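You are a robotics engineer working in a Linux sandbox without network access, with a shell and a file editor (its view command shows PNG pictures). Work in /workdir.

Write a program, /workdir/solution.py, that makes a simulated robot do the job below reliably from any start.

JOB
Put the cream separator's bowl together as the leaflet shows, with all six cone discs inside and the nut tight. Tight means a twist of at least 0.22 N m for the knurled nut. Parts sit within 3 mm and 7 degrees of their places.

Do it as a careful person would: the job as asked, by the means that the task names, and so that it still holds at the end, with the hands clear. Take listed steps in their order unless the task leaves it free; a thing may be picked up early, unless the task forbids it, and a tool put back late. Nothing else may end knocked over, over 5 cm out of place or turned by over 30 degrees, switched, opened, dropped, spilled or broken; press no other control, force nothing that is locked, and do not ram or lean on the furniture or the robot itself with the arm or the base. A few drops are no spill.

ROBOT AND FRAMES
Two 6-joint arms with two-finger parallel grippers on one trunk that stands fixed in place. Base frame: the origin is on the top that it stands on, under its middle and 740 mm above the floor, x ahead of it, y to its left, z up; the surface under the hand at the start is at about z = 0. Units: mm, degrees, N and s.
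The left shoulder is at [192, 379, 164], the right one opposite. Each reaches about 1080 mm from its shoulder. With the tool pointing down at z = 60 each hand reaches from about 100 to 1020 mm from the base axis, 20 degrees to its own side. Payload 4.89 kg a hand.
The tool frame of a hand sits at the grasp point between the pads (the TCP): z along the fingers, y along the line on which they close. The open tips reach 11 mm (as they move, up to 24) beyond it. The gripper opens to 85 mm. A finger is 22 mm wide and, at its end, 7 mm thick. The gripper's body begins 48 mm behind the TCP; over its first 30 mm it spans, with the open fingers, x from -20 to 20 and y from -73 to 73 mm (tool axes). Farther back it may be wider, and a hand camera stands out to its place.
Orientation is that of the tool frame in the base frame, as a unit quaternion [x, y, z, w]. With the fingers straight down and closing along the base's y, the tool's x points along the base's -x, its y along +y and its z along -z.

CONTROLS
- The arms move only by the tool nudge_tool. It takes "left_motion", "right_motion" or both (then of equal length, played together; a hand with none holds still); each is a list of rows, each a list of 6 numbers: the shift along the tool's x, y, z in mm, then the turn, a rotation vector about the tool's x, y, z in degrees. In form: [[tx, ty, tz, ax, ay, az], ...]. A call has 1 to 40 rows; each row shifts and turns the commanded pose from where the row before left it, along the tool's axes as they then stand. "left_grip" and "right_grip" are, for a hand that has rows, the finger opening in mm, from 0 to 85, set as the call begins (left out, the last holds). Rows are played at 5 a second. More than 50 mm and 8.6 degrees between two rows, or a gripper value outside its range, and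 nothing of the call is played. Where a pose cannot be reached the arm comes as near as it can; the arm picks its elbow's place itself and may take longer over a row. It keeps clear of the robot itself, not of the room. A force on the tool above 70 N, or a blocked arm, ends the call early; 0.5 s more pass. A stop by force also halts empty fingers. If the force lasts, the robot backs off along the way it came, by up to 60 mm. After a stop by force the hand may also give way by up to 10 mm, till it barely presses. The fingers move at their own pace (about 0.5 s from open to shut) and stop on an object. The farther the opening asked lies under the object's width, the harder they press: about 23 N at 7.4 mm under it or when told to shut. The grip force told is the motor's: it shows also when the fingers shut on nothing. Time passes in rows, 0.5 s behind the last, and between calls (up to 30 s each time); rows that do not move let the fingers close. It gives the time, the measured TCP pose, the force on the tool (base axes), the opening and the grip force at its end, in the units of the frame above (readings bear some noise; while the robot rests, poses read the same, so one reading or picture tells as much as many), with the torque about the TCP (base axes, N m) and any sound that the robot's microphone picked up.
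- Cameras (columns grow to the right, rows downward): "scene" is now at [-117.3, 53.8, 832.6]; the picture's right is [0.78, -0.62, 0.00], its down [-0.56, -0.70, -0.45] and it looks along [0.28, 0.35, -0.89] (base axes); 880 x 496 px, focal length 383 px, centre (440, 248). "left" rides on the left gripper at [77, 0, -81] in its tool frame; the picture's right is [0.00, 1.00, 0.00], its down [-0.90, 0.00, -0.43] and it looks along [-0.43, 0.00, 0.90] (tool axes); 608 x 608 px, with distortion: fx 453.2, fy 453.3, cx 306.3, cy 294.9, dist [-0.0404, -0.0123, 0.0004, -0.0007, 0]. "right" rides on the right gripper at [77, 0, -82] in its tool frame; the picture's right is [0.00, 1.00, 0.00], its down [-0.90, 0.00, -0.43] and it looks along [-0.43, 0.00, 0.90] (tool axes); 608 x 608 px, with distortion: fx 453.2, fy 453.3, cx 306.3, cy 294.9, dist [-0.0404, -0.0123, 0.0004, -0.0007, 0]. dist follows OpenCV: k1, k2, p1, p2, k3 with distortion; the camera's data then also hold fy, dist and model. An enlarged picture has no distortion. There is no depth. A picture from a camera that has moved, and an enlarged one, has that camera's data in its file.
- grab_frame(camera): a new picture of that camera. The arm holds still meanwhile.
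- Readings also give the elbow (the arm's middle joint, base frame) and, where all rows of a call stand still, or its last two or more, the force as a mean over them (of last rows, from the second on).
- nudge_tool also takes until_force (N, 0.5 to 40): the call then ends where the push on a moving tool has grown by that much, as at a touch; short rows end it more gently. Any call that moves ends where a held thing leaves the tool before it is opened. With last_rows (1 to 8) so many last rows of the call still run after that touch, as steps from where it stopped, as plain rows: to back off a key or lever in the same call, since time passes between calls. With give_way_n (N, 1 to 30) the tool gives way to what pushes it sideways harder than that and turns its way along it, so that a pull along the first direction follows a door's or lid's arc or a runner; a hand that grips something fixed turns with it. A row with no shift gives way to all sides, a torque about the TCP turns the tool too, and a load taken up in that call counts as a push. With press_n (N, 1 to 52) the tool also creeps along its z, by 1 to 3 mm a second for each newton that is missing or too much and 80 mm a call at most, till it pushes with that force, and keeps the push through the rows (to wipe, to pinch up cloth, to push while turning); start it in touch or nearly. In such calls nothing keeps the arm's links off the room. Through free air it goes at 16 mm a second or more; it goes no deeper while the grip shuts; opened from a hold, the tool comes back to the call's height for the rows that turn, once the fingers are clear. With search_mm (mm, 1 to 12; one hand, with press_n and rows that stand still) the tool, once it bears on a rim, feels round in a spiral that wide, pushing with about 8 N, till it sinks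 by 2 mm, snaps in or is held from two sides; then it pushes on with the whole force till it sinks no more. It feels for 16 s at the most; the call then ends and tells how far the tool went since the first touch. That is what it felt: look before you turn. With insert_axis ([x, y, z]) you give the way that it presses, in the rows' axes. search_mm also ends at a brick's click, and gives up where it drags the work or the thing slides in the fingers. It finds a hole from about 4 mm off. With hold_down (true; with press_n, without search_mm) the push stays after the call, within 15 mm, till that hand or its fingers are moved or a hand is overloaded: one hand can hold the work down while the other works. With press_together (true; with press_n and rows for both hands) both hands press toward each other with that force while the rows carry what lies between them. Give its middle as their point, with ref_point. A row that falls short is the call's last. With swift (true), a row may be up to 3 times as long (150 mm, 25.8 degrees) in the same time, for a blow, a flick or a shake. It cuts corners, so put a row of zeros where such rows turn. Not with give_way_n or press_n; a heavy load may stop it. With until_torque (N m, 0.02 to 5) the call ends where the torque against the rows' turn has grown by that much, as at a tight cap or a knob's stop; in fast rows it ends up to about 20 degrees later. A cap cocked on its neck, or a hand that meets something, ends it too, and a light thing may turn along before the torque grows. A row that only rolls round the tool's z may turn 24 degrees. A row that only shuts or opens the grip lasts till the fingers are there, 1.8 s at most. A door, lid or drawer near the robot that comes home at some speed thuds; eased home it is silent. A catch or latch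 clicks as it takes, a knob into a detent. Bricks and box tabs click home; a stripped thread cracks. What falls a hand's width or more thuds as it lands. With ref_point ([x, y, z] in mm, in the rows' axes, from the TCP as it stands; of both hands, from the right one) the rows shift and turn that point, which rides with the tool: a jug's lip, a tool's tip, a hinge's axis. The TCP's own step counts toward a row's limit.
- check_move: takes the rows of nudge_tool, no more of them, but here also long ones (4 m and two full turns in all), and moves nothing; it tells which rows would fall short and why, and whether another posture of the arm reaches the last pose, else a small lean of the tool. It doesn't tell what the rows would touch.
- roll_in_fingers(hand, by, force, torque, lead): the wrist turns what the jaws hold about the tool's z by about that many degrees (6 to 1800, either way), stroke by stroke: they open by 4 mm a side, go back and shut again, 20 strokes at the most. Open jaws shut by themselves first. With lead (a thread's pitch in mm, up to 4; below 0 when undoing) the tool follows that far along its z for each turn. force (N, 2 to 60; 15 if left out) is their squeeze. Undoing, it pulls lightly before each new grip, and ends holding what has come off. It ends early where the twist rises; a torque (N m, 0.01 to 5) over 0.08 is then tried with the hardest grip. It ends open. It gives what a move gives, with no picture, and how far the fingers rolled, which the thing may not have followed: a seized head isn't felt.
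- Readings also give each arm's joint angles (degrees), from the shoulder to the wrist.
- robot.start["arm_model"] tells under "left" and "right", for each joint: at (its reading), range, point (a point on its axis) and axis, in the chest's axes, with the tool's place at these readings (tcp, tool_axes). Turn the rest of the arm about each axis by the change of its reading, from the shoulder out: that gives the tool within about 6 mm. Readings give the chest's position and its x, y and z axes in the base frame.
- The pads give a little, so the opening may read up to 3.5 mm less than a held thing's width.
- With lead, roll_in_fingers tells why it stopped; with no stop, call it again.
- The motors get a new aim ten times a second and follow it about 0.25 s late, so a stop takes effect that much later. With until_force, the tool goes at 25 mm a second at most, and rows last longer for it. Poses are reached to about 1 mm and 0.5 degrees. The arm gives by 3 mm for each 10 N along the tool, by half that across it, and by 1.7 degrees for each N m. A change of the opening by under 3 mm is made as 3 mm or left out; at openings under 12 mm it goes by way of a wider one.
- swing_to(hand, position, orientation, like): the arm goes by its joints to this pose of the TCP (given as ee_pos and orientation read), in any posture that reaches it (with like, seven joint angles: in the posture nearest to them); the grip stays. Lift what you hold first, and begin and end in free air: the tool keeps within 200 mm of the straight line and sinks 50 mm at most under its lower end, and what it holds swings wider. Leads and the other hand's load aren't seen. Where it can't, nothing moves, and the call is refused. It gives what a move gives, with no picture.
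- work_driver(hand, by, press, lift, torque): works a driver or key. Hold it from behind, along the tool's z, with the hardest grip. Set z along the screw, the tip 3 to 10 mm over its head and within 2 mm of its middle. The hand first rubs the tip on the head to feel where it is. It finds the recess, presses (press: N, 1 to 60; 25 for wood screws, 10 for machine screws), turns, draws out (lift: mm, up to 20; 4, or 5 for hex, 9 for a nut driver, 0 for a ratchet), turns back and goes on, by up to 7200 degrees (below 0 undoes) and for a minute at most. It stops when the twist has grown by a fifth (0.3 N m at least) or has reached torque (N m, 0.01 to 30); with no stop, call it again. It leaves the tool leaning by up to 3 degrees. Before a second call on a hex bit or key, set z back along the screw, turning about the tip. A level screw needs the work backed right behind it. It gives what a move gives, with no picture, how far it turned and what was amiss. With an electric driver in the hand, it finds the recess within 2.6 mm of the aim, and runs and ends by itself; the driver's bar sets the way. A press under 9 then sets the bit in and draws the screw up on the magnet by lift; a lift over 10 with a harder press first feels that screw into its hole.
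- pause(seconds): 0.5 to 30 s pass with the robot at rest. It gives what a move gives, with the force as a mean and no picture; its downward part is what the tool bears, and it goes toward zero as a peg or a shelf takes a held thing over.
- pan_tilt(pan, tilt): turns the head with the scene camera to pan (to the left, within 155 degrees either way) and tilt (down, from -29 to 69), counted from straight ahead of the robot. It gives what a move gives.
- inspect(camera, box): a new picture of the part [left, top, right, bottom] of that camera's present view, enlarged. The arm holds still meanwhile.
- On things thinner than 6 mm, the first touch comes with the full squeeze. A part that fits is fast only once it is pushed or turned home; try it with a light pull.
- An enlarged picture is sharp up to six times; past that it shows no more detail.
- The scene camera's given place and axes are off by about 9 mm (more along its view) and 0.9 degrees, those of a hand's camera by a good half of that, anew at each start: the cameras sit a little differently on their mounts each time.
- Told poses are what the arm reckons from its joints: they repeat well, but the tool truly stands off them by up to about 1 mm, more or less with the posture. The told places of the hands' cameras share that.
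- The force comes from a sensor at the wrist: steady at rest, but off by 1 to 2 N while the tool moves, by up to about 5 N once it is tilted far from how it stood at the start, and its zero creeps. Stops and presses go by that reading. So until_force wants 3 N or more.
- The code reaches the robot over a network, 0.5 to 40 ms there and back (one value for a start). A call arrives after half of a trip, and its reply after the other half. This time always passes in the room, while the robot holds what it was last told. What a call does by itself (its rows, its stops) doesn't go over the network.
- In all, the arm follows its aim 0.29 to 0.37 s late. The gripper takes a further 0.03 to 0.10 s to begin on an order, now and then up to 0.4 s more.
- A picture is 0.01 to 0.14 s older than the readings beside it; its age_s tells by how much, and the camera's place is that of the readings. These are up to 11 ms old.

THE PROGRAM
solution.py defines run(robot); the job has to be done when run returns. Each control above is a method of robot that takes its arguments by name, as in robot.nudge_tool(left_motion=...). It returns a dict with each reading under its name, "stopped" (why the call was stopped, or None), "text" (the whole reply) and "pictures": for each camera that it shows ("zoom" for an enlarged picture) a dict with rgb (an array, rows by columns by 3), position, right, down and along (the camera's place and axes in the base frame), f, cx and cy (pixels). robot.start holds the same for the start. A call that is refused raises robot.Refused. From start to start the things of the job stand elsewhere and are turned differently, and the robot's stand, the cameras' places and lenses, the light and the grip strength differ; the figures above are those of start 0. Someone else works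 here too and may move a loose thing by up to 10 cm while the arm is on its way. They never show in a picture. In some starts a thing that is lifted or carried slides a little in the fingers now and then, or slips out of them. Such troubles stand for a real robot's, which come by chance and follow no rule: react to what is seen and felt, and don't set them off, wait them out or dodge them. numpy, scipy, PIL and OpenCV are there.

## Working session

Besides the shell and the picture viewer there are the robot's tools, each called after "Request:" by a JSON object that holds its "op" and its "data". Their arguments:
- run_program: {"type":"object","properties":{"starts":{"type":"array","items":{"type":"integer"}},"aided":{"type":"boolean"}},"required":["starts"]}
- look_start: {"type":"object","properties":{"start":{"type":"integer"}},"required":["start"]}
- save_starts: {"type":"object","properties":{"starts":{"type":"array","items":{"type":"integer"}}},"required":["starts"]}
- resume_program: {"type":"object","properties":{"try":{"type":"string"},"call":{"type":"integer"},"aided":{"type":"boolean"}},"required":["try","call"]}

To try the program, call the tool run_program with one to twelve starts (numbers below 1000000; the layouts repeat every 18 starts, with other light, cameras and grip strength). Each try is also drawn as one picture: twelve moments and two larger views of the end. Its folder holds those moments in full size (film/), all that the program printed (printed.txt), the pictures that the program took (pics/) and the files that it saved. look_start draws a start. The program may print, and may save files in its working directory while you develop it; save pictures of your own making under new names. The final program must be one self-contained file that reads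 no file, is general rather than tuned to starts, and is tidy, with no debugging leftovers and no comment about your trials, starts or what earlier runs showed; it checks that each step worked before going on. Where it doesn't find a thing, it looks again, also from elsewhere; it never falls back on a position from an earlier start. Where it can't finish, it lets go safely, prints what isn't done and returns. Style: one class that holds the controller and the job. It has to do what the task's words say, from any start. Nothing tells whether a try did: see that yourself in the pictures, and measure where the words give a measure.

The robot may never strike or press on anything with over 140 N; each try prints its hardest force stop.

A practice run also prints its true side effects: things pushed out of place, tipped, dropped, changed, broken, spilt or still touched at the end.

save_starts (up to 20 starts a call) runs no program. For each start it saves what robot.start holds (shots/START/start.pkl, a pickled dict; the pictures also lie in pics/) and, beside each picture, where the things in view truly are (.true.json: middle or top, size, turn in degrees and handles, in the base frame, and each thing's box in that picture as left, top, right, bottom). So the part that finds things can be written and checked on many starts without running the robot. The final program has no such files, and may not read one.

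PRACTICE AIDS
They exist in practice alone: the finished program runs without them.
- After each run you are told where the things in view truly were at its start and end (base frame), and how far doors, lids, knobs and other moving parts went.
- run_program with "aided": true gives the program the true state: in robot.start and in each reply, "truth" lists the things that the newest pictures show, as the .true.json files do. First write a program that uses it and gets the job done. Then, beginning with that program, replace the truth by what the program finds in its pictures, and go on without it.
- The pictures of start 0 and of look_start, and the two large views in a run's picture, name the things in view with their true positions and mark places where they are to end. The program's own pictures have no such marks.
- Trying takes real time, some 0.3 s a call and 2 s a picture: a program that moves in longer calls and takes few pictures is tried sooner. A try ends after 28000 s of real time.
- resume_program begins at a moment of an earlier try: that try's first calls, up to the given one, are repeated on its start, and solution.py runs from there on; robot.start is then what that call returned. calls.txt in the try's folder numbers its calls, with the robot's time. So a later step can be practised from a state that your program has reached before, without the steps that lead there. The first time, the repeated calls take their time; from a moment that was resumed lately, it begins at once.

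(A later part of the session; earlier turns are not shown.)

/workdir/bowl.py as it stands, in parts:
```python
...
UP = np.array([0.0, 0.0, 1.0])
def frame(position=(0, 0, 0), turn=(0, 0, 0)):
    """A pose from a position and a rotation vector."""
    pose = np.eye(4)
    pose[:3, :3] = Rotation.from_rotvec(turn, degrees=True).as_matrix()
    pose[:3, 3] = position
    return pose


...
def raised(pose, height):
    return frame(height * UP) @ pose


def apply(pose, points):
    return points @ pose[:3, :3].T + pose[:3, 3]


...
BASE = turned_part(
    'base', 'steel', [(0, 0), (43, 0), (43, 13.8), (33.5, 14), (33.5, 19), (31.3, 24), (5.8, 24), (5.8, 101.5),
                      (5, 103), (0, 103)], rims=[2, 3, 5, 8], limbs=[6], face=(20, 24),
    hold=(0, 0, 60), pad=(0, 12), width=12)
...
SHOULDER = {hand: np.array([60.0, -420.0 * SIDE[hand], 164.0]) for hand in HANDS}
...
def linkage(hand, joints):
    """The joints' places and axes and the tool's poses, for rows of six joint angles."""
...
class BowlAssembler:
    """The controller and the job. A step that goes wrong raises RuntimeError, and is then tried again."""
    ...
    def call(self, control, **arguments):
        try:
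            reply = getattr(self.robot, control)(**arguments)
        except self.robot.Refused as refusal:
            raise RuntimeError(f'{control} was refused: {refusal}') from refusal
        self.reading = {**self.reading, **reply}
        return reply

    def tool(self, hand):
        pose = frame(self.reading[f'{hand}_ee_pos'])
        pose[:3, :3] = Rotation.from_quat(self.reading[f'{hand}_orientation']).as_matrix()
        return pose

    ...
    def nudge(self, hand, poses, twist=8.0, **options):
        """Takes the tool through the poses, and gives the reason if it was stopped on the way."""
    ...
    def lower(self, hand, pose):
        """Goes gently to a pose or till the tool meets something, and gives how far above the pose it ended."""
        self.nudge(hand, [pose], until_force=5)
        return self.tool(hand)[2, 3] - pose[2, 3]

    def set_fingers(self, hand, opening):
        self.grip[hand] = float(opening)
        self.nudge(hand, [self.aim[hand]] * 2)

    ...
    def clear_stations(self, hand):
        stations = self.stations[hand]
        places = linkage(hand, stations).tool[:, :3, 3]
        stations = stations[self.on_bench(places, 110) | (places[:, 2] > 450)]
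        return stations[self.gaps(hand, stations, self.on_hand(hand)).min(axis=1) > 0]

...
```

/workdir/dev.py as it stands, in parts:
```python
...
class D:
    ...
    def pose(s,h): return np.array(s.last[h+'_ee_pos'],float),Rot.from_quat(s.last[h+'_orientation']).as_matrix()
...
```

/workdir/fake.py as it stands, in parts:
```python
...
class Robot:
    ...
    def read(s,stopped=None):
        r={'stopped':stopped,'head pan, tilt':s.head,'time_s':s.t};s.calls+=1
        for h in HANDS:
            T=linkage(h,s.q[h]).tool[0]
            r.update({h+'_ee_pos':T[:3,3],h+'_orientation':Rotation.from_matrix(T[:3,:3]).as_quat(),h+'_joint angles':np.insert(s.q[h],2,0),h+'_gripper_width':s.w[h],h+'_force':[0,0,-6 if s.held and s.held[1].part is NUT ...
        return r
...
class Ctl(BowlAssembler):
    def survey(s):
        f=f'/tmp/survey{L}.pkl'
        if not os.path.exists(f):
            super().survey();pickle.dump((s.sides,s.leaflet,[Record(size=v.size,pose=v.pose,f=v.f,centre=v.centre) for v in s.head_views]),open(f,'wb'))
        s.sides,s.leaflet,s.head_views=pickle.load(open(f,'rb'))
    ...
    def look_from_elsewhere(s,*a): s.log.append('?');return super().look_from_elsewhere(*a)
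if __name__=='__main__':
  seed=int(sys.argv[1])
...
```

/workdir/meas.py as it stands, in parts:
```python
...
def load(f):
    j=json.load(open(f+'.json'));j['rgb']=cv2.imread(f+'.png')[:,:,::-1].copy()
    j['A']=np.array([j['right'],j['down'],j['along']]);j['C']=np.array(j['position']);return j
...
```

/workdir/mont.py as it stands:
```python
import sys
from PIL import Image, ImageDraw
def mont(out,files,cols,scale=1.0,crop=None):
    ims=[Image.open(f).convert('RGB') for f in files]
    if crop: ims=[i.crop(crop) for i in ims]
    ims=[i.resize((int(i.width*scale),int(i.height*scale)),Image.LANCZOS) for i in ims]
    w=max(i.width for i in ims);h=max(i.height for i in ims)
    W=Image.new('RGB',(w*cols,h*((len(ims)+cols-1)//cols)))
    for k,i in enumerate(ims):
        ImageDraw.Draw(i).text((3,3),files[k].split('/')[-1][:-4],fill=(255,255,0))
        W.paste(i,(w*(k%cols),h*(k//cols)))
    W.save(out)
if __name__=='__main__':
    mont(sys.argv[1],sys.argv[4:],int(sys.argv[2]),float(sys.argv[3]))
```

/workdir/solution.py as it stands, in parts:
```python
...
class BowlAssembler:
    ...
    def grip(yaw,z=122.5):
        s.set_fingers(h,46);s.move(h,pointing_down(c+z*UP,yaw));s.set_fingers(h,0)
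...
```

```bash
cd /workdir && cat > /tmp/map.py <<'E'
import sys,pickle
sys.argv=['x','0']
exec(open('/workdir/fake.py').read().replace("if __name__=='__main__':","if 0:"))
ims=[]
for L in (4,17,10):
    R=Robot(L,0);R.err=np.zeros(3);c=R.ctl=Ctl(R);c.log=[];c.survey()
    c.things=[Record(part=o.part,pose=o.pose,score=2) for o in R.obj]
    print(L,[(round(float(np.degrees(np.arctan2(*s.normal[1::-1])))),round(s.offset),bool(s.wall)) for s in c.sides])
    im=np.full((560,480,3),255,np.uint8);P=lambda p:(int(240-p[1]*.28+30),int(330-p[0]*.28))
    for s in c.sides:
        t=np.cross(UP,s.normal);cv2.line(im,P(s.normal*s.offset+t*2000),P(s.normal*s.offset-t*2000),(0,0,255) if s.wall else (0,160,0),2)
    for o in R.obj: cv2.circle(im,P(o.pose[:3,3]),int(o.part.radius*.28),(0,0,0),-1 if o.part is BASE else 1)
    cv2.polylines(im,[np.array([P(p) for p in apply(c.leaflet,np.array([[210,97,0],[-210,97,0],[-210,-97,0],[210,-97,0.]]))])],True,(120,120,120),2)
    cv2.circle(im,P((0,0)),14,(90,90,90),-1)
    for h,col in (('right',(255,0,0)),('left',(0,140,255))):
        cv2.circle(im,P(SHOULDER[h]),25,col,2)
        st=c.clear_stations(h);T=linkage(h,st).tool[:,:3,3]
        for p in T: cv2.circle(im,P(p),4 if p[2]>420 else 1,col,-1)
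        print(h,st[T[:,2]>420][:,:3].astype(int).tolist())
    ims.append(im)
cv2.imwrite('/tmp/map.png',np.hstack(ims))
E
python3 /tmp/map.py; python3 mont.py /tmp/m.png 3 0.6 $(ls runs/025_start202/pics/*scene.png | sed -n 2,4p)
```

```text
4 [(45, 1128, True), (135, 325, False), (-135, 325, False), (-45, 539, True)]
right []
left [[-160, -12, 30], [-160, -30, 90], [-144, -12, 30], [-144, -30, 90], [-128, -12, 30], [-128, -30, 90], [-112, -12, 30], [-112, -30, 90], [-96, -12, 30], [-96, -30, 90], [-80, -12, 30], [-80, -30, 90], [0, -12, 30], [0, -30, 90], [16, -12, 30], [16, -30, 90], [32, -12, 30], [32, -30, 90], [48, -12, 30], [48, -30, 90], [64, -12, 30], [64, -30, 90], [80, -12, 30], [80, -30, 90], [96, -12, 30], [96, -30, 90], [112, -12, 30], [112, -30, 90], [128, -12, 30], [128, -30, 90], [144, -12, 30], [144, -30, 90], [160, -12, 30], [160, -30, 90]]
17 [(44, 1078, True), (134, 328, False), (-136, 322, False), (-45, 556, True)]
right []
left [[-160, -12, 30], [-160, -30, 90], [-144, -12, 30], [-144, -30, 90], [-128, -12, 30], [-128, -30, 90], [-112, -12, 30], [-112, -30, 90], [-96, -12, 30], [-96, -30, 90], [-80, -12, 30], [-80, -30, 90], [-64, -12, 30], [-64, -30, 90], [0, -12, 30], [0, -30, 90], [16, -12, 30], [16, -30, 90], [32, -12, 30], [32, -30, 90], [48, -12, 30], [48, -30, 90], [64, -12, 30], [64, -30, 90], [80, -12, 30], [80, -30, 90], [96, -12, 30], [96, -30, 90], [112, -12, 30], [112, -30, 90], [128, -12, 30], [128, -30, 90], [144, -12, 30], [144, -30, 90], [160, -12, 30], [160, -30, 90]]
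10 [(1, 809, True), (91, 769, True), (-179, 53, False), (-89, 491, False)]
right [[-160, -12, 30], [-160, -30, 90], [-144, -12, 30], [-144, -30, 90], [-128, -12, 30], [-128, -30, 90], [-112, -12, 30], [-112, -30, 90], [-96, -12, 30], [-96, -30, 90], [-80, -12, 30], [-80, -30, 90], [-64, -12, 30], [-64, -30, 90], [-48, -12, 30], [-48, -30, 90], [-32, -12, 30], [-32, -30, 90], [-16, -12, 30], [-16, -30, 90], [0, -12, 30], [0, -30, 90], [16, -12, 30], [16, -30, 90], [32, -12, 30], [32, -30, 90], [48, -12, 30], [48, -30, 90], [64, -12, 30], [64, -30, 90], [80, -12, 30], [80, -30, 90], [96, -12, 30], [96, -30, 90], [112, -12, 30], [112, -30, 90], [128, -12, 30], [128, -30, 90], [144, -12, 30], [144, -30, 90], [160, -12, 30], [160, -30, 90]]
left [[-32, -12, 30], [-16, -12, 30], [0, -12, 30], [0, -30, 90], [16, -12, 30], [16, -30, 90], [32, -12, 30], [32, -30, 90], [48, -30, 90], [64, -30, 90], [80, -30, 90], [96, -30, 90]]
```

View /tmp/map.png

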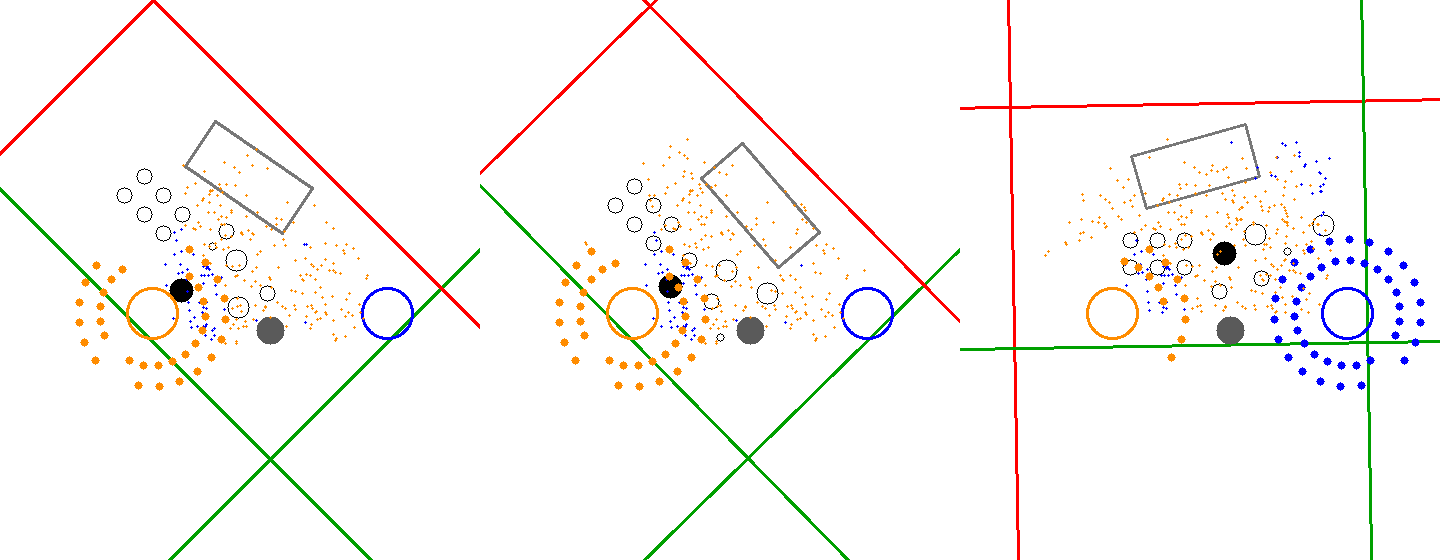

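View /tmp/m.png

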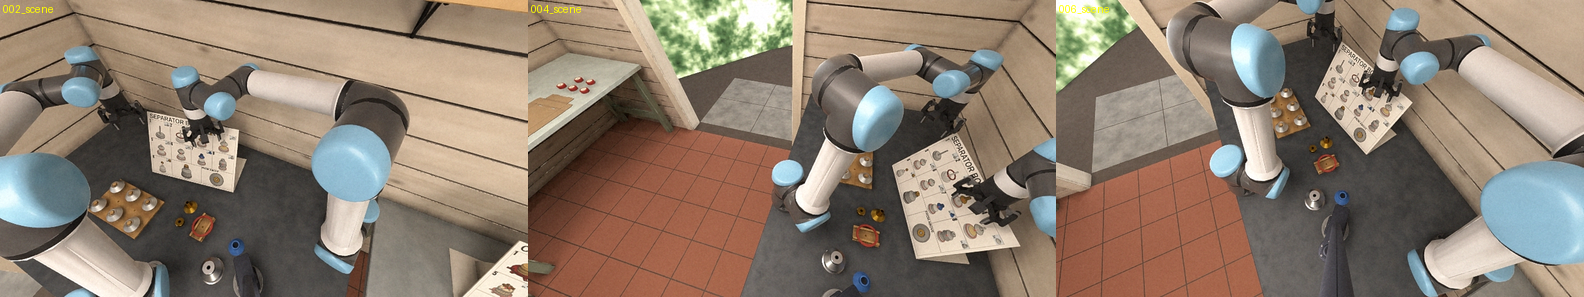

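```bash
cd /workdir && sed -n 250,445p runs/025_start202/log.txt | grep -v "^      fit\|PLAN right True None" | grep -v "rows[0-9]*  \[" | cut -c1-200
```

```text
CALIBRATE left
  #96 pic37 (1) left 
LOCATE top disc [124.4  10.9   0. ] lean 0.0 yaw -0.0 | err [-4.6  0.9 -0.5] tilt 0 
  #98 pic38 (1) left 
LOCATE top disc [128.6  14.7   0. ] lean 0.0 yaw 0.0 | err [-0.4  4.7 -0.5] tilt 0 
  #100 pic39 (1) left 
LOCATE top disc [127.4  14.8   0. ] lean 0.0 yaw 0.0 | err [-1.6  4.8 -0.5] tilt 0 
  #102 pic40 (1) left 
LOCATE top disc [124.  10.   0.] lean 0.0 yaw 0.0 | err [-5.  -0.  -0.5] tilt 0 
  #104 pic41 (1) left 
LOCATE top disc [124.6   9.3   0. ] lean 0.0 yaw 0.0 | err [-4.4 -0.7 -0.5] tilt 0 
  #106 pic42 (1) left 
LOCATE top disc [128.6   6.    0. ] lean 0.0 yaw -0.0 | err [-0.4 -4.  -0.5] tilt 0 
  #108 pic43 (1) left 
LOCATE top disc [129.4   6.2   0. ] lean 0.0 yaw -0.0 | err [ 0.4 -3.8 -0.5] tilt 0 
   solve err 0.29 [128.5  10.4   0. ]
   solve err 0.29 [128.5  10.4   0. ]
MOUNT [1.4 2.8 3.5] [0.06, 0.38, -0.37]
  #110 pic44 (1) left 
LOCATE disc carrier [351.9 157.2   0. ] lean 0.0 yaw 13.1 | err [-0.1  0.2 -0.5] tilt 0 dyaw -1.9
  #112 t262.1 (2) l rows2 {'until_force': 5} [352.2, 157.2, 46.9] [ 22.   2. 138. 140.  90. 125.] F [0.3, 0.2, 0.3] Tz 0.03 w 32.8 0.0  
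  #116 pic45 (1) left 
LOAD moved [ 0.5 -0.3  0.9] [-0.1 -0.   0.3] disc carrier [222.7 -10.  130.5] lean 0.7 yaw -29.8 | err [-0.1 -0.8  1. ] tilt 1 dyaw 0.2
BOWL base [197.6 -61.5   3.8] lean 0.8 yaw -0.0 | err [-0.9 -0.9  3.3] tilt 0 
  #118 t272.5 (5) l rows3 {'until_force': 5} [198.4, -60.5, 134.2] [ 58.   6. 116. 123.  89. 118.] F [-0.1, 1.0, 1.3] Tz 0.02 w 19.2 37.6 row 2 (left hand): TOUCH 
TROUBLE the disc carrier stuck 62 mm above its place | truth [('separator', [199.0, -60.0, 52.0], 0), ('cone disc', [345.0, 382.0, 36.0], 0), ('cone disc', [413.0, 450.0, 36.0], 0), ('cone disc', [481
STEP 2 disc carrier call 119
TROUBLE no clear way for the left hand | truth [('separator', [199.0, -60.0, 52.0], 0), ('cone disc', [345.0, 382.0, 36.0], 0), ('cone disc', [413.0, 450.0, 36.0], 0), ('cone disc', [481.0, 518.0, 36.
STEP 2 disc carrier call 120
  #122 pic46 (1) left 
LOAD moved [-0.   0.2  0. ] [0.3 0.  0.1] disc carrier [239.1 -21.4 129.8] lean 0.8 yaw -45.1 | err [-0.6 -0.1  1.3] tilt 1 dyaw -0.1
BOWL base [197.6 -61.5   3.8] lean 0.8 yaw -0.0 | err [-1.  -1.   3.3] tilt 0 
  #124 t287.7 (3) l rows3 {'until_force': 5} [197.7, -60.8, 150.0] [ 58.   5. 115. 120.  89. 102.] F [0.0, 0.3, 0.9] Tz 0.01 w 18.7 37.7 row 1 (left hand): TOUCH 
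TROUBLE the disc carrier stuck 78 mm above its place | truth [('separator', [199.0, -60.0, 52.0], 0), ('cone disc', [345.0, 382.0, 36.0], 0), ('cone disc', [413.0, 450.0, 36.0], 0), ('cone disc', [481
PLAN right True [[22, -31, 135, 104, 90, 0], [39, 11, 83, 94, 90, 0]] 0.0s
  #128 pic47 (1) left 
LOAD moved [-0.   0.   0.2] [0.2 0.  0.1] disc carrier [ 119.8 -119.7  126.2] lean 0.1 yaw -80.2 | err [-0.2 -0.6  0.7] tilt 0 dyaw -0.2
  #130 t302.4 (10) l rows3 {'until_force': 5} [120.4, -119.9, 47.0] [ 69.  20. 114. 135.  89.  78.] F [0.2, 0.3, 0.8] Tz 0.02 w 18.7 38.4 row 3 (left hand): TOUCH 
STEP 2 disc carrier call 132
TAKE left disc carrier [ 120.  -120.4    0. ]
  #134 pic48 (1) left 
LOCATE disc carrier [ 120.  -119.9    0. ] lean 0.0 yaw -20.0 | err [-1.   0.1 -0.5] tilt 0 dyaw 0.0
  #136 t319.2 (2) l rows2 {'until_force': 5} [120.1, -119.9, 47.5] [ 69.  20. 114. 134.  90. -40.] F [0.2, 0.7, 0.3] Tz 0.03 w 31.7 0.1  
TROUBLE the fingers shut on 0 mm, not on the disc carrier | truth [('separator', [199.0, -60.0, 52.0], 0), ('cone disc', [345.0, 382.0, 36.0], 0), ('cone disc', [413.0, 450.0, 36.0], 0), ('cone disc',
STEP 2 disc carrier call 139
TAKE left disc carrier [ 120.  -119.9    0. ]
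  #141 pic49 (1) left 
TROUBLE the disc carrier is no longer where it was seen | truth [('separator', [199.0, -60.0, 52.0], 0), ('cone disc', [345.0, 382.0, 36.0], 0), ('cone disc', [413.0, 450.0, 36.0], 0), ('cone disc', [
STEP 2 disc carrier call 142
  #143 pic50 (1) scene [389, 305, 655, 455]
NOTE nut(298,205,0)2.00 top(128,10,0)2.00 base(198,-62,4)2.00 hood(82,113,0)1.00 cone(345,384,27)1.00 cone(420,311,27)0.98 cone(410,442,27)0.97 cone(478,505,27)0.79 cone(547,439,27)0.75 cone(479,372,2
TAKE left disc carrier [ 92.9 -57.5   0. ]
  #145 pic51 (1) left 
LOCATE disc carrier [ 98.6 -55.    0. ] lean 0.0 yaw -25.6 | err [-0.4  0.  -0.5] tilt 0 dyaw -0.6
  #147 t346.6 (2) l rows2 {'until_force': 5} [98.5, -55.5, 47.7] [ 69.  13. 125. 137.  90. -47.] F [0.0, 0.5, -0.2] Tz 0.03 w 32.8 0.2  
TROUBLE no clear way for the left hand | truth [('separator', [199.0, -60.0, 52.0], 0), ('cone disc', [345.0, 382.0, 36.0], 0), ('cone disc', [413.0, 450.0, 36.0], 0), ('cone disc', [481.0, 518.0, 36.
STEP 2 disc carrier call 150
  #152 pic52 (1) left 
LOAD moved [-0.2  0.5  1.1] [-0.1  0.   0.1] disc carrier [144.  -76.4 131.3] lean 0.9 yaw -75.0 | err [0.3 0.9 0.8] tilt 1 dyaw -0.0
BOWL base [198.1 -60.9   3.8] lean 0.8 yaw -0.0 | err [-0.4 -0.4  3.3] tilt 0 
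  #154 t359.8 (3) l rows3 {'until_force': 5} [197.6, -61.8, 150.7] [  58.    6.  114.  120.   89. -107.] F [0.2, 0.3, 0.7] Tz 0.04 w 18.7 37.8 row 1 (left hand): TOUCH 
TROUBLE the disc carrier stuck 78 mm above its place | truth [('separator', [199.0, -60.0, 52.0], 0), ('cone disc', [345.0, 382.0, 36.0], 0), ('cone disc', [413.0, 450.0, 36.0], 0), ('cone disc', [481
  #157 pic53 (1) left 
LOAD moved [-0.1  0.1  0.2] [0.1 0.3 0.1] disc carrier [ 119.8 -119.8  126.4] lean 0.3 yaw 20.2 | err [-1.1  0.3  0.9] tilt 0 dyaw 0.2
  #159 t371.6 (10) l rows3 {'until_force': 5} [121.3, -121.2, 47.7] [ 70.  20. 114. 134.  90.  -0.] F [0.1, 0.9, -1.5] Tz 0.03 w 18.7 37.4 row 3 (left hand): TOUCH 
STEP 2 disc carrier call 161
TAKE left disc carrier [ 120.9 -120.2    0. ]
  #163 pic54 (1) left 
LOCATE disc carrier [ 121.1 -120.3    0. ] lean 0.0 yaw 20.3 | err [ 0.1 -0.3 -0.5] tilt 0 dyaw 0.3
  #165 t385.2 (2) l rows2 {'until_force': 5} [121.2, -120.2, 47.8] [ 69.  20. 114. 134.  90. 120.] F [0.4, 0.7, -0.2] Tz 0.03 w 31.7 0.2  
  #169 pic55 (1) left 
LOAD moved [-0.3 -0.3  1. ] [-0.   0.1 -0.1] disc carrier [239.5 -20.3 130.6] lean 0.9 yaw 14.8 | err [-0.3 -0.   1.1] tilt 1 dyaw -0.2
BOWL base [197.6 -61.4   3.8] lean 0.8 yaw -0.0 | err [-1.  -0.8  3.3] tilt 0 
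  #171 t397.1 (9) l rows3 {'until_force': 5} [198.1, -60.1, 73.1] [ 58.  12. 120. 133.  89. 103.] F [0.4, 0.3, -1.3] Tz 0.01 w 18.7 37.6  
  #175 pic56 (1) left 
BOWL base [197.6 -61.9   3.8] lean 0.8 yaw -0.0 | err [-0.9 -1.4  3.3] tilt 0 
  #178 pic57 (1) left 
```

```bash
cd /workdir && n=$(grep -n "STEP 7" runs/025_start211/log.txt | head -1 | cut -d: -f1); sed -n "$n,\$p" runs/025_start211/log.txt | grep -v "^      fit" | grep -v "rows[0-9]*  \[" | cut -c1-210 | head -90
```

```text
STEP 7 cone disc call 118
TAKE left cone disc [319.6 459.3  27. ]
CALIBRATE left
PLAN right True [[66, 15, 96, 112, 90, -38], [80, -30, 90, 60, 90, -21], [112, -30, 90, 60, 90, 0]] 0.1s
  #123 pic37 (1) left 
LOCATE base [172.3 166.8   0. ] lean 0.0 yaw -0.0 | err [ 1.3  4.8 -0.5] tilt 0 
  #125 pic38 (1) left 
LOCATE base [168.1 165.7   0. ] lean 0.0 yaw 0.0 | err [-2.9  3.7 -0.5] tilt 0 
  #127 pic39 (1) left 
LOCATE base [168.7 165.9   0. ] lean 0.0 yaw -0.0 | err [-2.3  3.9 -0.5] tilt 0 
  #129 pic40 (1) left 
LOCATE base [167.7 159.    0. ] lean 0.0 yaw -0.0 | err [-3.3 -3.  -0.5] tilt 0 
  #131 pic41 (1) left 
LOCATE base [168.  158.3   0. ] lean 0.0 yaw 0.0 | err [-3.  -3.7 -0.5] tilt 0 
  #134 pic42 (1) left 
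LOCATE base [175.  158.7   0. ] lean 0.0 yaw -0.0 | err [ 4.  -3.3 -0.5] tilt 0 
  #136 pic43 (1) left 
LOCATE base [173.7 158.5   0. ] lean 0.0 yaw -0.0 | err [ 2.7 -3.5 -0.5] tilt 0 
   solve err 0.45 [171.4 162.    0. ]
   solve err 0.54 [171.3 162.    0. ]
MOUNT [-2.7  5.4  2.6] [0.61, -0.17, -0.06]
  #138 pic44 (1) left 
LOCATE cone disc [320.3 455.7  27. ] lean 0.0 yaw 24.8 | err [ 0.3 -0.3  0.5] tilt 0 dyaw -0.2
  #140 t299.8 (2) l rows2 {'until_force': 5} [320.7, 455.5, 42.5] [ -38.  -21.  156.  135.   90. -143.] F [-0.2, -0.3, 0.2] Tz 0.01 w 76.4 0.0  
  #144 pic45 (1) left 
LOAD moved [-0.3 -0.5 -0.9] [-0.3 -0.4 -0.3] cone disc [208.3 206.2 124.8] lean 0.5 yaw 179.8 | err [ 0.4  0.2 -0.7] tilt 0 dyaw -0.2
BOWL base [171.3 162.5   0. ] lean 0.0 yaw 14.5 | err [ 0.3  0.5 -0.5] tilt 0 
   carrier dyaw -0.5
  #146 pic46 (1) left 
LOAD moved [ 0.  0. -0.] [ 0.  -0.1  0.1] cone disc [195.9 213.8 125.5] lean 0.1 yaw -165.3 | err [ 0.8  0.8 -1. ] tilt 0 dyaw -0.3
BOWL base [171.7 162.3   0. ] lean 0.0 yaw 14.7 | err [ 0.7  0.3 -0.5] tilt 0 
   carrier dyaw -0.3
  #148 t318.8 (6) l rows2 {'until_force': 5} [171.1, 162.1, 58.4] [ 38. -20. 152. 133.  90. 104.] F [0.1, -0.7, 0.1] Tz 0.01 w 61.6 27.6  
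  #152 pic47 (1) left 
BOWL base [171.2 162.3   0. ] lean 0.0 yaw 14.7 | err [ 0.2  0.3 -0.5] tilt 0 
   carrier dyaw -0.3
SEAT True want 41.2 cone disc [171.4 162.5  41. ] lean 0.1 yaw 15.3 | err [ 0.4  0.5 -0.5] tilt 0 dyaw 0.3
ONBOWL [('separator', 0.0, 0), ('cone disc', 26.0, 0), ('cone disc', 38.0, 0), ('cone disc', 30.0, 0), ('cone disc', 34.0, 0), ('cone disc', 42.0, 0), ('disc carr', 24.0, 0), ('sealing r', 14.0, 0)]
STEP 8 cone disc call 152
TAKE left cone disc [223.  458.3  27. ]
  #154 pic48 (1) left 
LOCATE cone disc [223.6 455.9  27. ] lean 0.0 yaw -7.9 | err [-0.4 -0.1  0.5] tilt 0 dyaw 0.1
  #156 t333.4 (2) l rows2 {'until_force': 5} [229.0, 458.2, 41.5] [-45. -19. 152. 109. 100. 159.] F [-0.9, 1.3, 0.0] Tz 0.12 w 74.5 0.0  
  #160 pic49 (1) left 
LOAD moved [-0.8 -0.1 -0.7] [0.1 0.3 0.1] cone disc [162.6 193.6 125.1] lean 0.5 yaw -105.1 | err [-0.5  1.5 -0.4] tilt 1 dyaw -0.1
BOWL base [171.5 162.8   0. ] lean 0.0 yaw 14.1 | err [ 0.5  0.8 -0.5] tilt 0 
   carrier dyaw -0.9
  #162 t348.5 (9) l rows2 {'until_force': 5} [172.8, 156.4, 64.6] [ 49.  -2. 135. 110. 101. 156.] F [0.1, 0.7, 1.1] Tz 0.07 w 59.9 27.2 row 2 (left hand): TOUCH 
TROUBLE the cone disc stuck 6 mm above its place | truth [('separator', [171.0, 162.0, 52.0], 0), ('cone disc', [171.0, 162.0, 35.0], 0), ('cone disc', [172.0, 162.0, 47.0], 0), ('cone disc', [163.0, 192.0, 135
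STEP 8 cone disc call 163
  #165 pic50 (1) left 
LOAD moved [ 0. -0.  0.] [-0.  -0.  -0.2] cone disc [163.4 193.  126.7] lean 0.2 yaw -106.3 | err [-0.6  1.  -0.8] tilt 0 dyaw -0.3
BOWL base [170.9 162.6   0. ] lean 0.0 yaw 14.9 | err [-0.1  0.6 -0.5] tilt 0 
   carrier dyaw -0.1
  #167 t357.3 (10) l rows2 {'until_force': 5} [172.7, 156.2, 64.4] [ 49.  -2. 135. 110. 101. 156.] F [-0.2, 0.3, 1.3] Tz 0.04 w 59.9 28.1 row 2 (left hand): TOUCH 
TROUBLE the cone disc stuck 6 mm above its place | truth [('separator', [171.0, 162.0, 52.0], 0), ('cone disc', [171.0, 162.0, 35.0], 0), ('cone disc', [172.0, 162.0, 47.0], 0), ('cone disc', [164.0, 192.0, 137
STEP 8 cone disc call 168
  #170 pic51 (1) left 
LOAD moved [-0.  0. -0.] [ 0.  0. -0.] cone disc [162.3 193.1 126.4] lean 0.3 yaw -104.8 | err [ 0.3  1.1 -0.1] tilt 1 dyaw 0.2
BOWL base [171.  162.7   0. ] lean 0.0 yaw 14.5 | err [-0.   0.7 -0.5] tilt 0 
   carrier dyaw -0.5
  #172 t365.9 (10) l rows2 {'until_force': 5} [172.7, 156.1, 63.9] [ 49.  -2. 135. 111. 101. 156.] F [-0.2, 0.2, 1.4] Tz 0.02 w 59.9 27.4 row 2 (left hand): TOUCH 
TROUBLE the cone disc stuck 6 mm above its place | truth [('separator', [171.0, 162.0, 52.0], 0), ('cone disc', [171.0, 162.0, 35.0], 0), ('cone disc', [172.0, 162.0, 47.0], 0), ('cone disc', [162.0, 192.0, 136
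STEP 8 cone disc call 173
  #175 pic52 (1) left 
LOAD moved [0.2 0.1 0. ] [ 0.1 -0.3  0.4] cone disc [193.4 184.7 126.1] lean 0.2 yaw -165.0 | err [ 0.4  0.7 -0.4] tilt 0 dyaw -0.0
BOWL base [171.3 162.2   0. ] lean 0.0 yaw 14.8 | err [ 0.3  0.2 -0.5] tilt 0 
   carrier dyaw -0.2
  #177 t376.6 (13) l rows2 {'until_force': 5} [166.2, 157.7, 63.8] [ 61.  -7. 145. 131. 114. 107.] F [0.1, -2.1, 1.2] Tz 0.1 w 59.9 27.8 row 2 (left hand): TOUCH 
TROUBLE the cone disc stuck 6 mm above its place | truth [('separator', [171.0, 162.0, 52.0], 0), ('cone disc', [171.0, 162.0, 35.0], 0), ('cone disc', [171.0, 162.0, 47.0], 0), ('cone disc', [193.0, 184.0, 136
  #180 pic53 (1) left 
LOAD moved [-0.2 -0.  -0.2] [ 0.9 -1.2 -0.1] cone disc [100.1  99.3 124.8] lean 1.5 yaw -19.5 | err [-1.2  0.2 -0.6] tilt 2 dyaw 0.5
PLAN left False [[40, -19, 136, 100, 71, -132], [67, -5, 117, 87, 100, 159], [67, -2, 121, 94, 100, 159]] 0.1s
  #183 t402.8 (9) l rows3 {'until_force': 5} [100.0, 92.2, 22.2] [ 67.  10. 130. 115. 100. 160.] F [-0.1, 0.3, 1.9] Tz 0.04 w 59.9 27.9 row 3 (left hand): TOUCH 
STEP 8 cone disc call 185
TAKE left cone disc [100.3  99.4   0. ]
  #187 pic54 (1) left 
LOCATE cone disc [99.2 98.2  0. ] lean 0.0 yaw 0.2 | err [ 0.2  0.2 -0.5] tilt 0 dyaw 0.2
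  #189 t421.2 (3) l rows2 {'until_force': 5} [99.5, 98.2, 18.5] [ 59.  -3. 150. 147.  90.  59.] F [0.1, -0.4, 0.0] Tz 0.01 w 77.2 0.1  
  #193 pic55 (1) left 
LOAD moved [ 0.7  0.  -0.3] [0.1 0.1 0. ] cone disc [227.  176.8 125.1] lean 0.3 yaw 14.7 | err [ 0.1 -0.2 -0.4] tilt 0 dyaw -0.3
BOWL base [170.8 162.2   0. ] lean 0.0 yaw 14.1 | err [-0.2  0.2 -0.5] tilt 0 
   carrier dyaw -0.9
  #195 t433.0 (6) l rows2 {'until_force': 5} [170.4, 162.6, 62.9] [ 38. -21. 152. 131.  90.  52.] F [-0.1, 0.1, -0.3] Tz 0.0 w 59.9 27.2  
  #199 pic56 (1) left 
BOWL base [170.8 162.    0. ] lean 0.0 yaw 14.1 | err [-0.2 -0.  -0.5] tilt 0 
   carrier dyaw -0.9
  #201 pic57 (1) left 
BOWL base [170.4 162.2   0. ] lean 0.0 yaw 14.1 | err [-0.6  0.2 -0.5] tilt 0 
   carrier dyaw -0.9
```

```bash
cd /workdir && n=$(grep -n "STEP 3" runs/025_start200/log.txt | head -1 | cut -d: -f1); sed -n "$n,\$p" runs/025_start200/log.txt | head -48| grep -v "^      fit" | cut -c1-210; echo; grep -h "until_force.*w 6[01]" runs/025_start{198,199,200,202,208,211}/log.txt | awk '{print $7,$8,$9,$10,$NF}' | awk '{printf "%s %s|", $4,$5}'
```

```text
STEP 3 cone disc call 58
TAKE right cone disc [224.5 163.8  27. ]
PLAN left True [[-30, -27, 108, 80, 90, 82], [80, -12, 30, 18, 90, 0]] 0.0s
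  #59 t129.9 (8) l rows31  [-49.8, 267.9, 710.1] [ 81. -12.  31.  18.  90.   0.] F [0.2, -0.3, -0.2] Tz 0.0 w 85.2 0.1  
  #60 t130.8 (1) l rows1  [-49.3, 265.9, 711.1] [ 80. -12.  30.  18.  90.   0.] F [0.1, -0.5, 0.2] Tz 0.0 w 85.2 0.1  
  #61 t132.6 (2) r rows6  [224.1, 163.5, 149.9] [ 62.  19.  97. 116.  90.  82.] F [-0.8, -0.1, 0.2] Tz 0.01 w 76.5 0.1  
  #62 pic24 (1) right 
LOCATE cone disc [224.1 164.1  27. ] lean 0.0 yaw -30.9 | err [0.1 0.1 0.5] tilt 0 dyaw -0.9
  #63 t135.7 (2) r rows7  [223.5, 163.5, 95.4] [ 62.  23. 101. 124.  90. 102.] F [-0.2, -0.1, 0.3] Tz 0.01 w 76.5 0.0  
  #64 t138.5 (2) r rows2 {'until_force': 5} [223.9, 163.8, 43.1] [ 62.  27. 103. 131.  90. 102.] F [-1.2, -0.5, 1.0] Tz 0.02 w 76.5 0.0  
  #65 t139.9 (2) r rows2  [223.9, 163.8, 43.3] [ 62.  27. 103. 131.  90. 102.] F [-1.0, -0.1, 0.9] Tz 0.03 w 61.6 34.9  
  #66 t142.0 (3) r rows7  [224.3, 163.8, 141.8] [ 62.  20.  98. 117.  90. 102.] F [-0.4, 0.1, -0.3] Tz 0.0 w 61.6 35.0  
  #67 t143.6 (2) r rows5  [163.8, 84.6, 142.0] [ 63.   8. 112. 121.  90.  73.] F [0.0, -0.4, 0.3] Tz 0.02 w 61.6 34.2  
  #68 pic25 (1) right 
LOAD moved [ 0.1 -0.3  1.1] [-0.3  0.   0.5] cone disc [163.9  84.7 126.8] lean 0.2 yaw 0.5 | err [-0.1  0.7  1.3] tilt 0 dyaw -0.5
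BOWL base [109.9  94.9   0. ] lean 0.0 yaw 7.0 | err [ 1.9 -0.1 -0.5] tilt 0 
   carrier dyaw -8.0
  #69 t145.3 (2) r rows3  [110.0, 94.9, 141.7] [ 69.   8. 112. 121.  90.  73.] F [-0.2, -0.4, -0.1] Tz 0.01 w 61.6 35.0  
  #70 t149.2 (6) r rows2 {'until_force': 5} [109.2, 94.9, 69.0] [ 70.  15. 118. 133.  90.  73.] F [-0.5, -0.7, 0.3] Tz 0.01 w 61.6 34.5 row 2 (right hand): TOUCH 
TROUBLE the cone disc stuck 11 mm above its place | truth [('separator', [108.0, 95.0, 52.0], 0), ('cone disc', [164.0, 84.0, 135.0], 0), ('cone disc', [224.0, 260.0, 36.0], 0), ('cone disc', [320.0, 164.0, 36.
  #71 t150.6 (2) r rows4  [109.6, 94.9, 190.2] [ 70.   5. 108. 114.  90.  73.] F [-0.3, 0.3, 0.4] Tz 0.02 w 61.6 34.6  
STEP 3 cone disc call 71
  #72 t151.9 (2) r rows3  [167.0, 91.2, 141.3] [ 64.   9. 112. 121.  90.  67.] F [-0.7, -0.3, -0.1] Tz 0.02 w 61.6 34.3  
  #73 pic26 (1) right 
LOAD moved [-0.1  0.   0.6] [-0.4 -0.9  0.1] cone disc [166.9  91.3 126.7] lean 1.1 yaw 7.0 | err [-0.2  0.4  1.2] tilt 1 dyaw 0.0
BOWL base [108.8  95.4   0. ] lean 0.0 yaw 13.3 | err [ 0.8  0.4 -0.5] tilt 0 
   carrier dyaw -0.7
  #74 t153.6 (2) r rows3  [109.4, 95.0, 140.3] [ 69.   8. 113. 121.  89.  66.] F [-0.3, 0.0, 0.4] Tz 0.02 w 61.6 34.9  
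  #75 t157.5 (5) r rows2 {'until_force': 5} [109.4, 95.3, 58.1] [ 69.  16. 118. 134.  89.  66.] F [-0.3, -0.2, 0.8] Tz 0.02 w 61.6 34.4  
  #76 t158.8 (1) r rows2  [109.4, 95.3, 58.1] [ 69.  16. 118. 134.  89.  66.] F [-0.4, 0.0, 0.9] Tz 0.01 w 74.4 0.0  
  #77 t160.2 (1) r rows4  [109.5, 95.2, 190.4] [ 69.   5. 108. 114.  89.  66.] F [-0.2, -0.4, 0.1] Tz 0.0 w 74.4 0.0  
  #78 t161.2 (1) r rows2  [109.4, 95.3, 190.2] [ 70.   5. 108. 113.  90.  66.] F [-0.2, 0.0, 0.1] Tz 0.0 w 74.4 0.1  
  #79 pic27 (1) right 
BOWL base [108.5  95.    0. ] lean 0.0 yaw 13.3 | err [ 0.5  0.  -0.5] tilt 0 
   carrier dyaw -0.7
SEAT True want 26.0 cone disc [108.7  95.4  27.3] lean 0.2 yaw 14.0 | err [-0.3  0.4  1.8] tilt 0 dyaw 1.0

58.1] 23.1|58.8] 23.4|57.9] 22.9|57.8] 22.8|58.4] 22.3|62.2] TOUCH|58.4] 33.0|58.1] 32.8|57.8] 32.6|58.1] 32.9|69.0] TOUCH|58.1] 34.4|58.4] 34.8|57.9] 34.2|57.9] 35.0|58.0] 34.4|62.1] TOUCH|58.4] 37.5|58.9] 37.7|58.0] 38.3|58.4] 37.5|62.0] 37.7|57.8] 19.4|58.2] 19.9|58.1] 19.3|58.5] 20.0|61.9] TOUCH|58.3] 27.5|58.4] 27.6|
```

```bash
cd /workdir && n=$(grep -n "#193 pic55" runs/025_start211/log.txt | cut -d: -f1); sed -n "$n,\$p" runs/025_start211/log.txt | head -62 | cut -c1-330 | grep -v "fit base"; python3 mont.py /tmp/m.png 4 0.6 $(ls runs/025_start211/pics/*.png | sed -n 58,61p)
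```

```text
  #193 pic55 (1) left 
      fit cone disc [227.  176.8 125.1] lean 0.3 sup 0.97 like 0.87
LOAD moved [ 0.7  0.  -0.3] [0.1 0.1 0. ] cone disc [227.  176.8 125.1] lean 0.3 yaw 14.7 | err [ 0.1 -0.2 -0.4] tilt 0 dyaw -0.3
BOWL base [170.8 162.2   0. ] lean 0.0 yaw 14.1 | err [-0.2  0.2 -0.5] tilt 0 
   carrier dyaw -0.9
  #194 t429.0 (2) l rows4  [170.0, 162.7, 145.4] [ 38. -31. 142. 111.  90.  52.] F [0.4, -0.4, -0.7] Tz 0.0 w 59.9 27.8  
  #195 t433.0 (6) l rows2 {'until_force': 5} [170.4, 162.6, 62.9] [ 38. -21. 152. 131.  90.  52.] F [-0.1, 0.1, -0.3] Tz 0.0 w 59.9 27.2  
  #196 t434.3 (2) l rows2  [170.4, 162.6, 62.8] [ 38. -21. 152. 131.  90.  52.] F [-0.3, 0.1, 0.0] Tz 0.0 w 74.0 0.0  
  #197 t435.8 (1) l rows4  [169.3, 162.4, 189.9] [ 38. -34. 136. 103.  90.  52.] F [-0.5, -0.3, -0.9] Tz -0.01 w 74.0 0.1  
  #198 t436.9 (1) l rows2  [170.5, 161.6, 190.0] [ 38. -34. 136. 103.  90.  52.] F [-0.3, -0.2, -0.4] Tz -0.01 w 74.0 0.0  
  #199 pic56 (1) left 
BOWL base [170.8 162.    0. ] lean 0.0 yaw 14.1 | err [-0.2 -0.  -0.5] tilt 0 
   carrier dyaw -0.9
      fit cone disc [170.5 162.3  41.1] lean 0.3 sup 0.91 like 0.87
      fit cone disc [170.5 162.3  41.1] lean 0.3 sup 0.91 like 0.87
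  #200 t440.2 (2) l rows10  [170.5, 161.7, 189.8] [ 38. -34. 136. 103.  90. 112.] F [-0.1, -0.1, -0.4] Tz -0.01 w 74.0 0.1  
  #201 pic57 (1) left 
BOWL base [170.4 162.2   0. ] lean 0.0 yaw 14.1 | err [-0.6  0.2 -0.5] tilt 0 
   carrier dyaw -0.9
      fit cone disc [170.1 162.4  41.6] lean 0.2 sup 0.87 like 0.84
      fit cone disc [170.1 162.4  41.6] lean 0.2 sup 0.88 like 0.84
  #202 t443.6 (2) l rows10  [170.3, 161.7, 189.5] [ 38. -34. 136. 103.  90.  52.] F [0.0, -0.4, -0.5] Tz 0.01 w 74.0 0.1  
  #203 pic58 (1) left 
BOWL base [171.  161.9   0. ] lean 0.0 yaw 14.1 | err [-0.  -0.1 -0.5] tilt 0 
   carrier dyaw -0.9
      fit cone disc [170.7 162.3  41.1] lean 0.3 sup 0.94 like 0.87
      fit cone disc [170.7 162.3  41.1] lean 0.3 sup 0.94 like 0.87
ONBOWL [('separator', 0.0, 0), ('cone disc', 26.0, 0), ('cone disc', 38.0, 0), ('cone disc', 42.0, 0), ('cone disc', 30.0, 0), ('cone disc', 34.0, 0), ('disc carr', 24.0, 0), ('sealing r', 14.0, 0)]
TROUBLE the cone disc is not on the spindle | truth [('separator', [171.0, 162.0, 52.0], 0), ('cone disc', [171.0, 162.0, 35.0], 0), ('cone disc', [171.0, 162.0, 47.0], 0), ('cone disc', [170.0, 162.0, 51.0], 0), ('cone disc', [171.0, 162.0, 39.0], 0), ('cone disc', [171.0, 162.0, 43.0], 0), ('cone disc', [74.0, 275.0, 10.0], 18
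  #204 t445.3 (1) l rows2  [170.3, 161.7, 189.5] [ 38. -34. 136. 103.  90.  52.] F [0.1, -0.3, -0.4] Tz 0.0 w 74.0 0.0  
STEP 8 cone disc call 204
  #205 pic59 (1) scene [327, 224, 593, 374]
NOTE base(171,162,0)2.00 top(177,53,0)1.00 nut(217,-46,0)1.00 hood(312,-206,0)0.90 missing ['cone disc']
  #206 pan_tilt {'pan': -20, 'tilt': 52} None
  #207 pic60 (1) scene [246, 265, 512, 415]
NOTE base(171,162,0)2.00 top(177,53,0)1.00 nut(217,-46,0)1.00 hood(312,-206,0)0.90 missing ['cone disc']
  #208 pan_tilt {'pan': 60, 'tilt': 52} None
  #209 pic61 (1) scene [327, 305, 593, 455]
NOTE base(171,162,0)2.00 top(177,53,0)1.00 nut(217,-46,0)1.00 hood(312,-206,0)0.90 missing ['cone disc']
  #210 pan_tilt {'pan': 20, 'tilt': 63} None
  #211 pic62 (1) scene [307, 305, 573, 455]
NOTE base(171,162,0)2.00 top(177,53,0)1.00 nut(217,-46,0)1.00 hood(312,-206,0)0.90 missing ['cone disc']
  #212 t465.4 (5) l rows8  [300.3, 217.7, 299.5] [ 15. -29. 118.  89.  90.  62.] F [-0.5, -0.5, -0.7] Tz 0.0 w 74.0 0.0  
  #213 pic63 (1) left 
NOTE base(171,162,0)2.00 top(177,53,0)1.00 nut(217,-46,0)1.00 hood(312,-206,0)0.90 cone(514,153,27)0.72 missing []
TROUBLE neither hand can get at the cone disc | truth [('separator', [171.0, 162.0, 52.0], 0), ('cone disc', [171.0, 162.0, 35.0], 0), ('cone disc', [171.0, 162.0, 47.0], 0), ('cone disc', [170.0, 162.0, 51.0], 0), ('cone disc', [171.0, 162.0, 39.0], 0), ('cone disc', [171.0, 162.0, 43.0], 0), ('cone disc', [74.0, 275.0, 10.0], 
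  #214 t469.6 (4) l rows2  [300.4, 217.5, 299.4] [ 15. -29. 118.  89.  90.  62.] F [-0.4, -0.5, -0.6] Tz 0.0 w 74.0 0.1  
STEP 8 cone disc call 214
TROUBLE neither hand can get at the cone disc | truth [('separator', [171.0, 162.0, 52.0], 0), ('cone disc', [171.0, 162.0, 35.0], 0), ('cone disc', [171.0, 162.0, 47.0], 0), ('cone disc', [170.0, 162.0, 51.0], 0), ('cone disc', [171.0, 162.0, 39.0], 0), ('cone disc', [171.0, 162.0, 43.0], 0), ('cone disc', [74.0, 275.0, 10.0], 
  #215 t471.3 (2) l rows2  [300.4, 217.5, 299.4] [ 15. -29. 118.  89.  90.  62.] F [-0.3, -0.6, -0.6] Tz 0.0 w 74.0 0.1  
STEP 8 cone disc call 215
TROUBLE neither hand can get at the cone disc | truth [('separator', [171.0, 162.0, 52.0], 0), ('cone disc', [171.0, 162.0, 35.0], 0), ('cone disc', [171.0, 162.0, 47.0], 0), ('cone disc', [170.0, 162.0, 51.0], 0), ('cone disc', [171.0, 162.0, 39.0], 0), ('cone disc', [171.0, 162.0, 43.0], 0), ('cone disc', [74.0, 275.0, 10.0], 
  #216 t473.1 (2) l rows2  [300.4, 217.5, 299.4] [ 15. -29. 118.  89.  90.  62.] F [-0.6, -0.5, -0.6] Tz 0.0 w 74.0 0.0  
STEP 8 cone disc call 216
```

View /tmp/m.png

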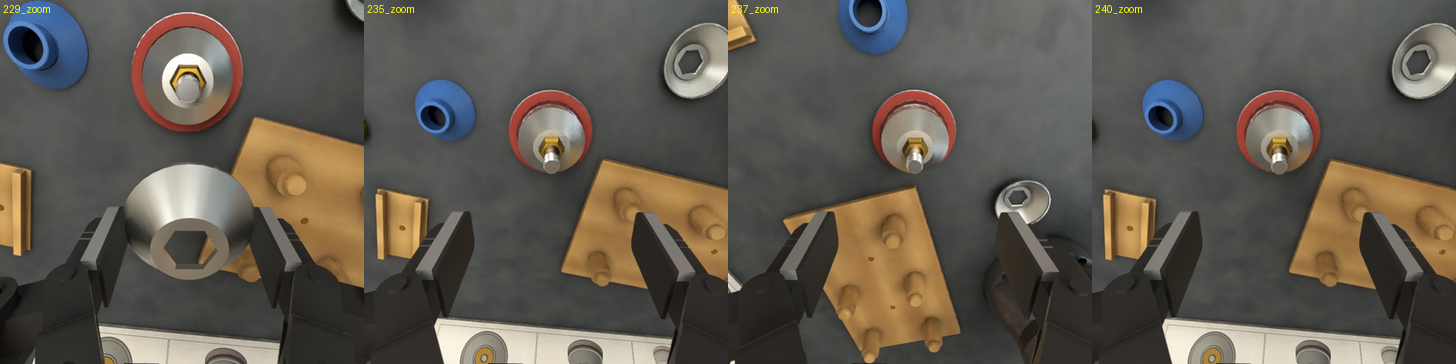

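```bash
cd /workdir && ls runs/025_start211/ runs/025_start211/film; sed -n 186,200p runs/025_start211/calls.txt | tr '\n' ';'; grep "#18[6-9] \|#19[0-2] " runs/025_start211/log.txt | cut -c1-200; python3 - <<'E'
import json,glob
for f in sorted(glob.glob('/workdir/runs/025_start211/pics/2[23]*.json')): print(f[-20:],list(json.load(open(f)).keys()));break
E
```

```text
runs/025_start211/:
calls.txt
film
film.png
log.txt
pics
printed.txt
solution.py

runs/025_start211/film:
00_0s.png
01_11s.png
02_42s.png
03_60s.png
04_95s.png
05_128s.png
06_165s.png
07_209s.png
08_269s.png
09_319s.png
10_397s.png
11_480s.png
186 413.1 s nudge_tool;187 413.1 s inspect;188 418.4 s nudge_tool;189 421.2 s nudge_tool;190 422.7 s nudge_tool;191 424.8 s nudge_tool;192 427.1 s nudge_tool;193 427.1 s inspect;194 429.0 s nudge_tool;195 433.0 s nudge_tool;196 434.3 s nudge_tool;197 435.8 s nudge_tool;198 436.9 s nudge_tool;199 436.9 s inspect;200 440.2 s nudge_tool;  #186 t413.1 (6) l rows31  [100.1, 99.8, 150.5] [ 58. -22. 137. 115.  90. -42.] F [0.1, -0.4, -0.1] Tz 0.0 w 77.2 0.1  
  #187 pic54 (1) left 
  #188 t418.4 (5) l rows20  [99.2, 98.6, 71.7] [ 59. -13. 145. 133.  90.  59.] F [-0.3, -0.5, 0.1] Tz 0.02 w 77.2 0.1  
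  #189 t421.2 (3) l rows2 {'until_force': 5} [99.5, 98.2, 18.5] [ 59.  -3. 150. 147.  90.  59.] F [0.1, -0.4, 0.0] Tz 0.01 w 77.2 0.1  
  #190 t422.7 (2) l rows2  [99.4, 98.6, 19.3] [ 59.  -3. 149. 147.  90.  58.] F [-0.4, 1.2, 5.7] Tz 0.01 w 59.9 27.8  
  #191 t424.8 (3) l rows7  [99.2, 98.5, 144.4] [ 59. -22. 138. 116.  90.  59.] F [0.0, 0.0, -0.8] Tz -0.01 w 59.9 27.9  
  #192 t427.1 (3) l rows8  [226.6, 177.0, 144.7] [ 28. -28. 141. 113.  90.  43.] F [-0.1, -0.6, -0.8] Tz -0.01 w 59.9 27.6  
1/pics/222_zoom.json ['position', 'right', 'down', 'along', 'f', 'cx', 'cy', 'age_s']
```

```bash
cd /workdir && cat > exp.py <<'E'
np.set_printoptions(precision=1,suppress=True,linewidth=200)
def run(robot):
    s=BowlAssembler(robot);h='left';s.grip[h]=0.
    def rep(tag):
        r=s.reading;print(tag,r[h+'_ee_pos'],'F',r[h+'_force'],'w',r[h+'_gripper_width'],r[h+'_grip_force'],(r['stopped'] or '')[:60],[l[:100] for l in r['text'].split('\n') if not l.startswith(('left','right','chest','head','time_s','stopped','truth'))])
        r=s.call('inspect',camera=h,box=[0,0,608,608]);print('    ',sorted([(t['foot_top_z'][0],t['centre'][:2],t['tilt'],t['yaw']) for t in r['truth'] if t['name']=='cone disc'])[::-1][:2],len([t for t in r['truth'] if t['name']=='cone disc']))
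    rep('start');a=s.aim[h]@frame((0,0,0));a[:2,3]=(170.6,162.3)
    for z in (100,80,70,66,62.7):
        s.lower(h,raised(a,z-a[2,3]));rep(z)
    s.set_fingers(h,74);rep('open')
    for z in (80,110,190):
        s.nudge(h,[raised(a,z-a[2,3])]);rep(z)
E
cat bowl.py exp.py > solution.py
```

```text
(no output)
```

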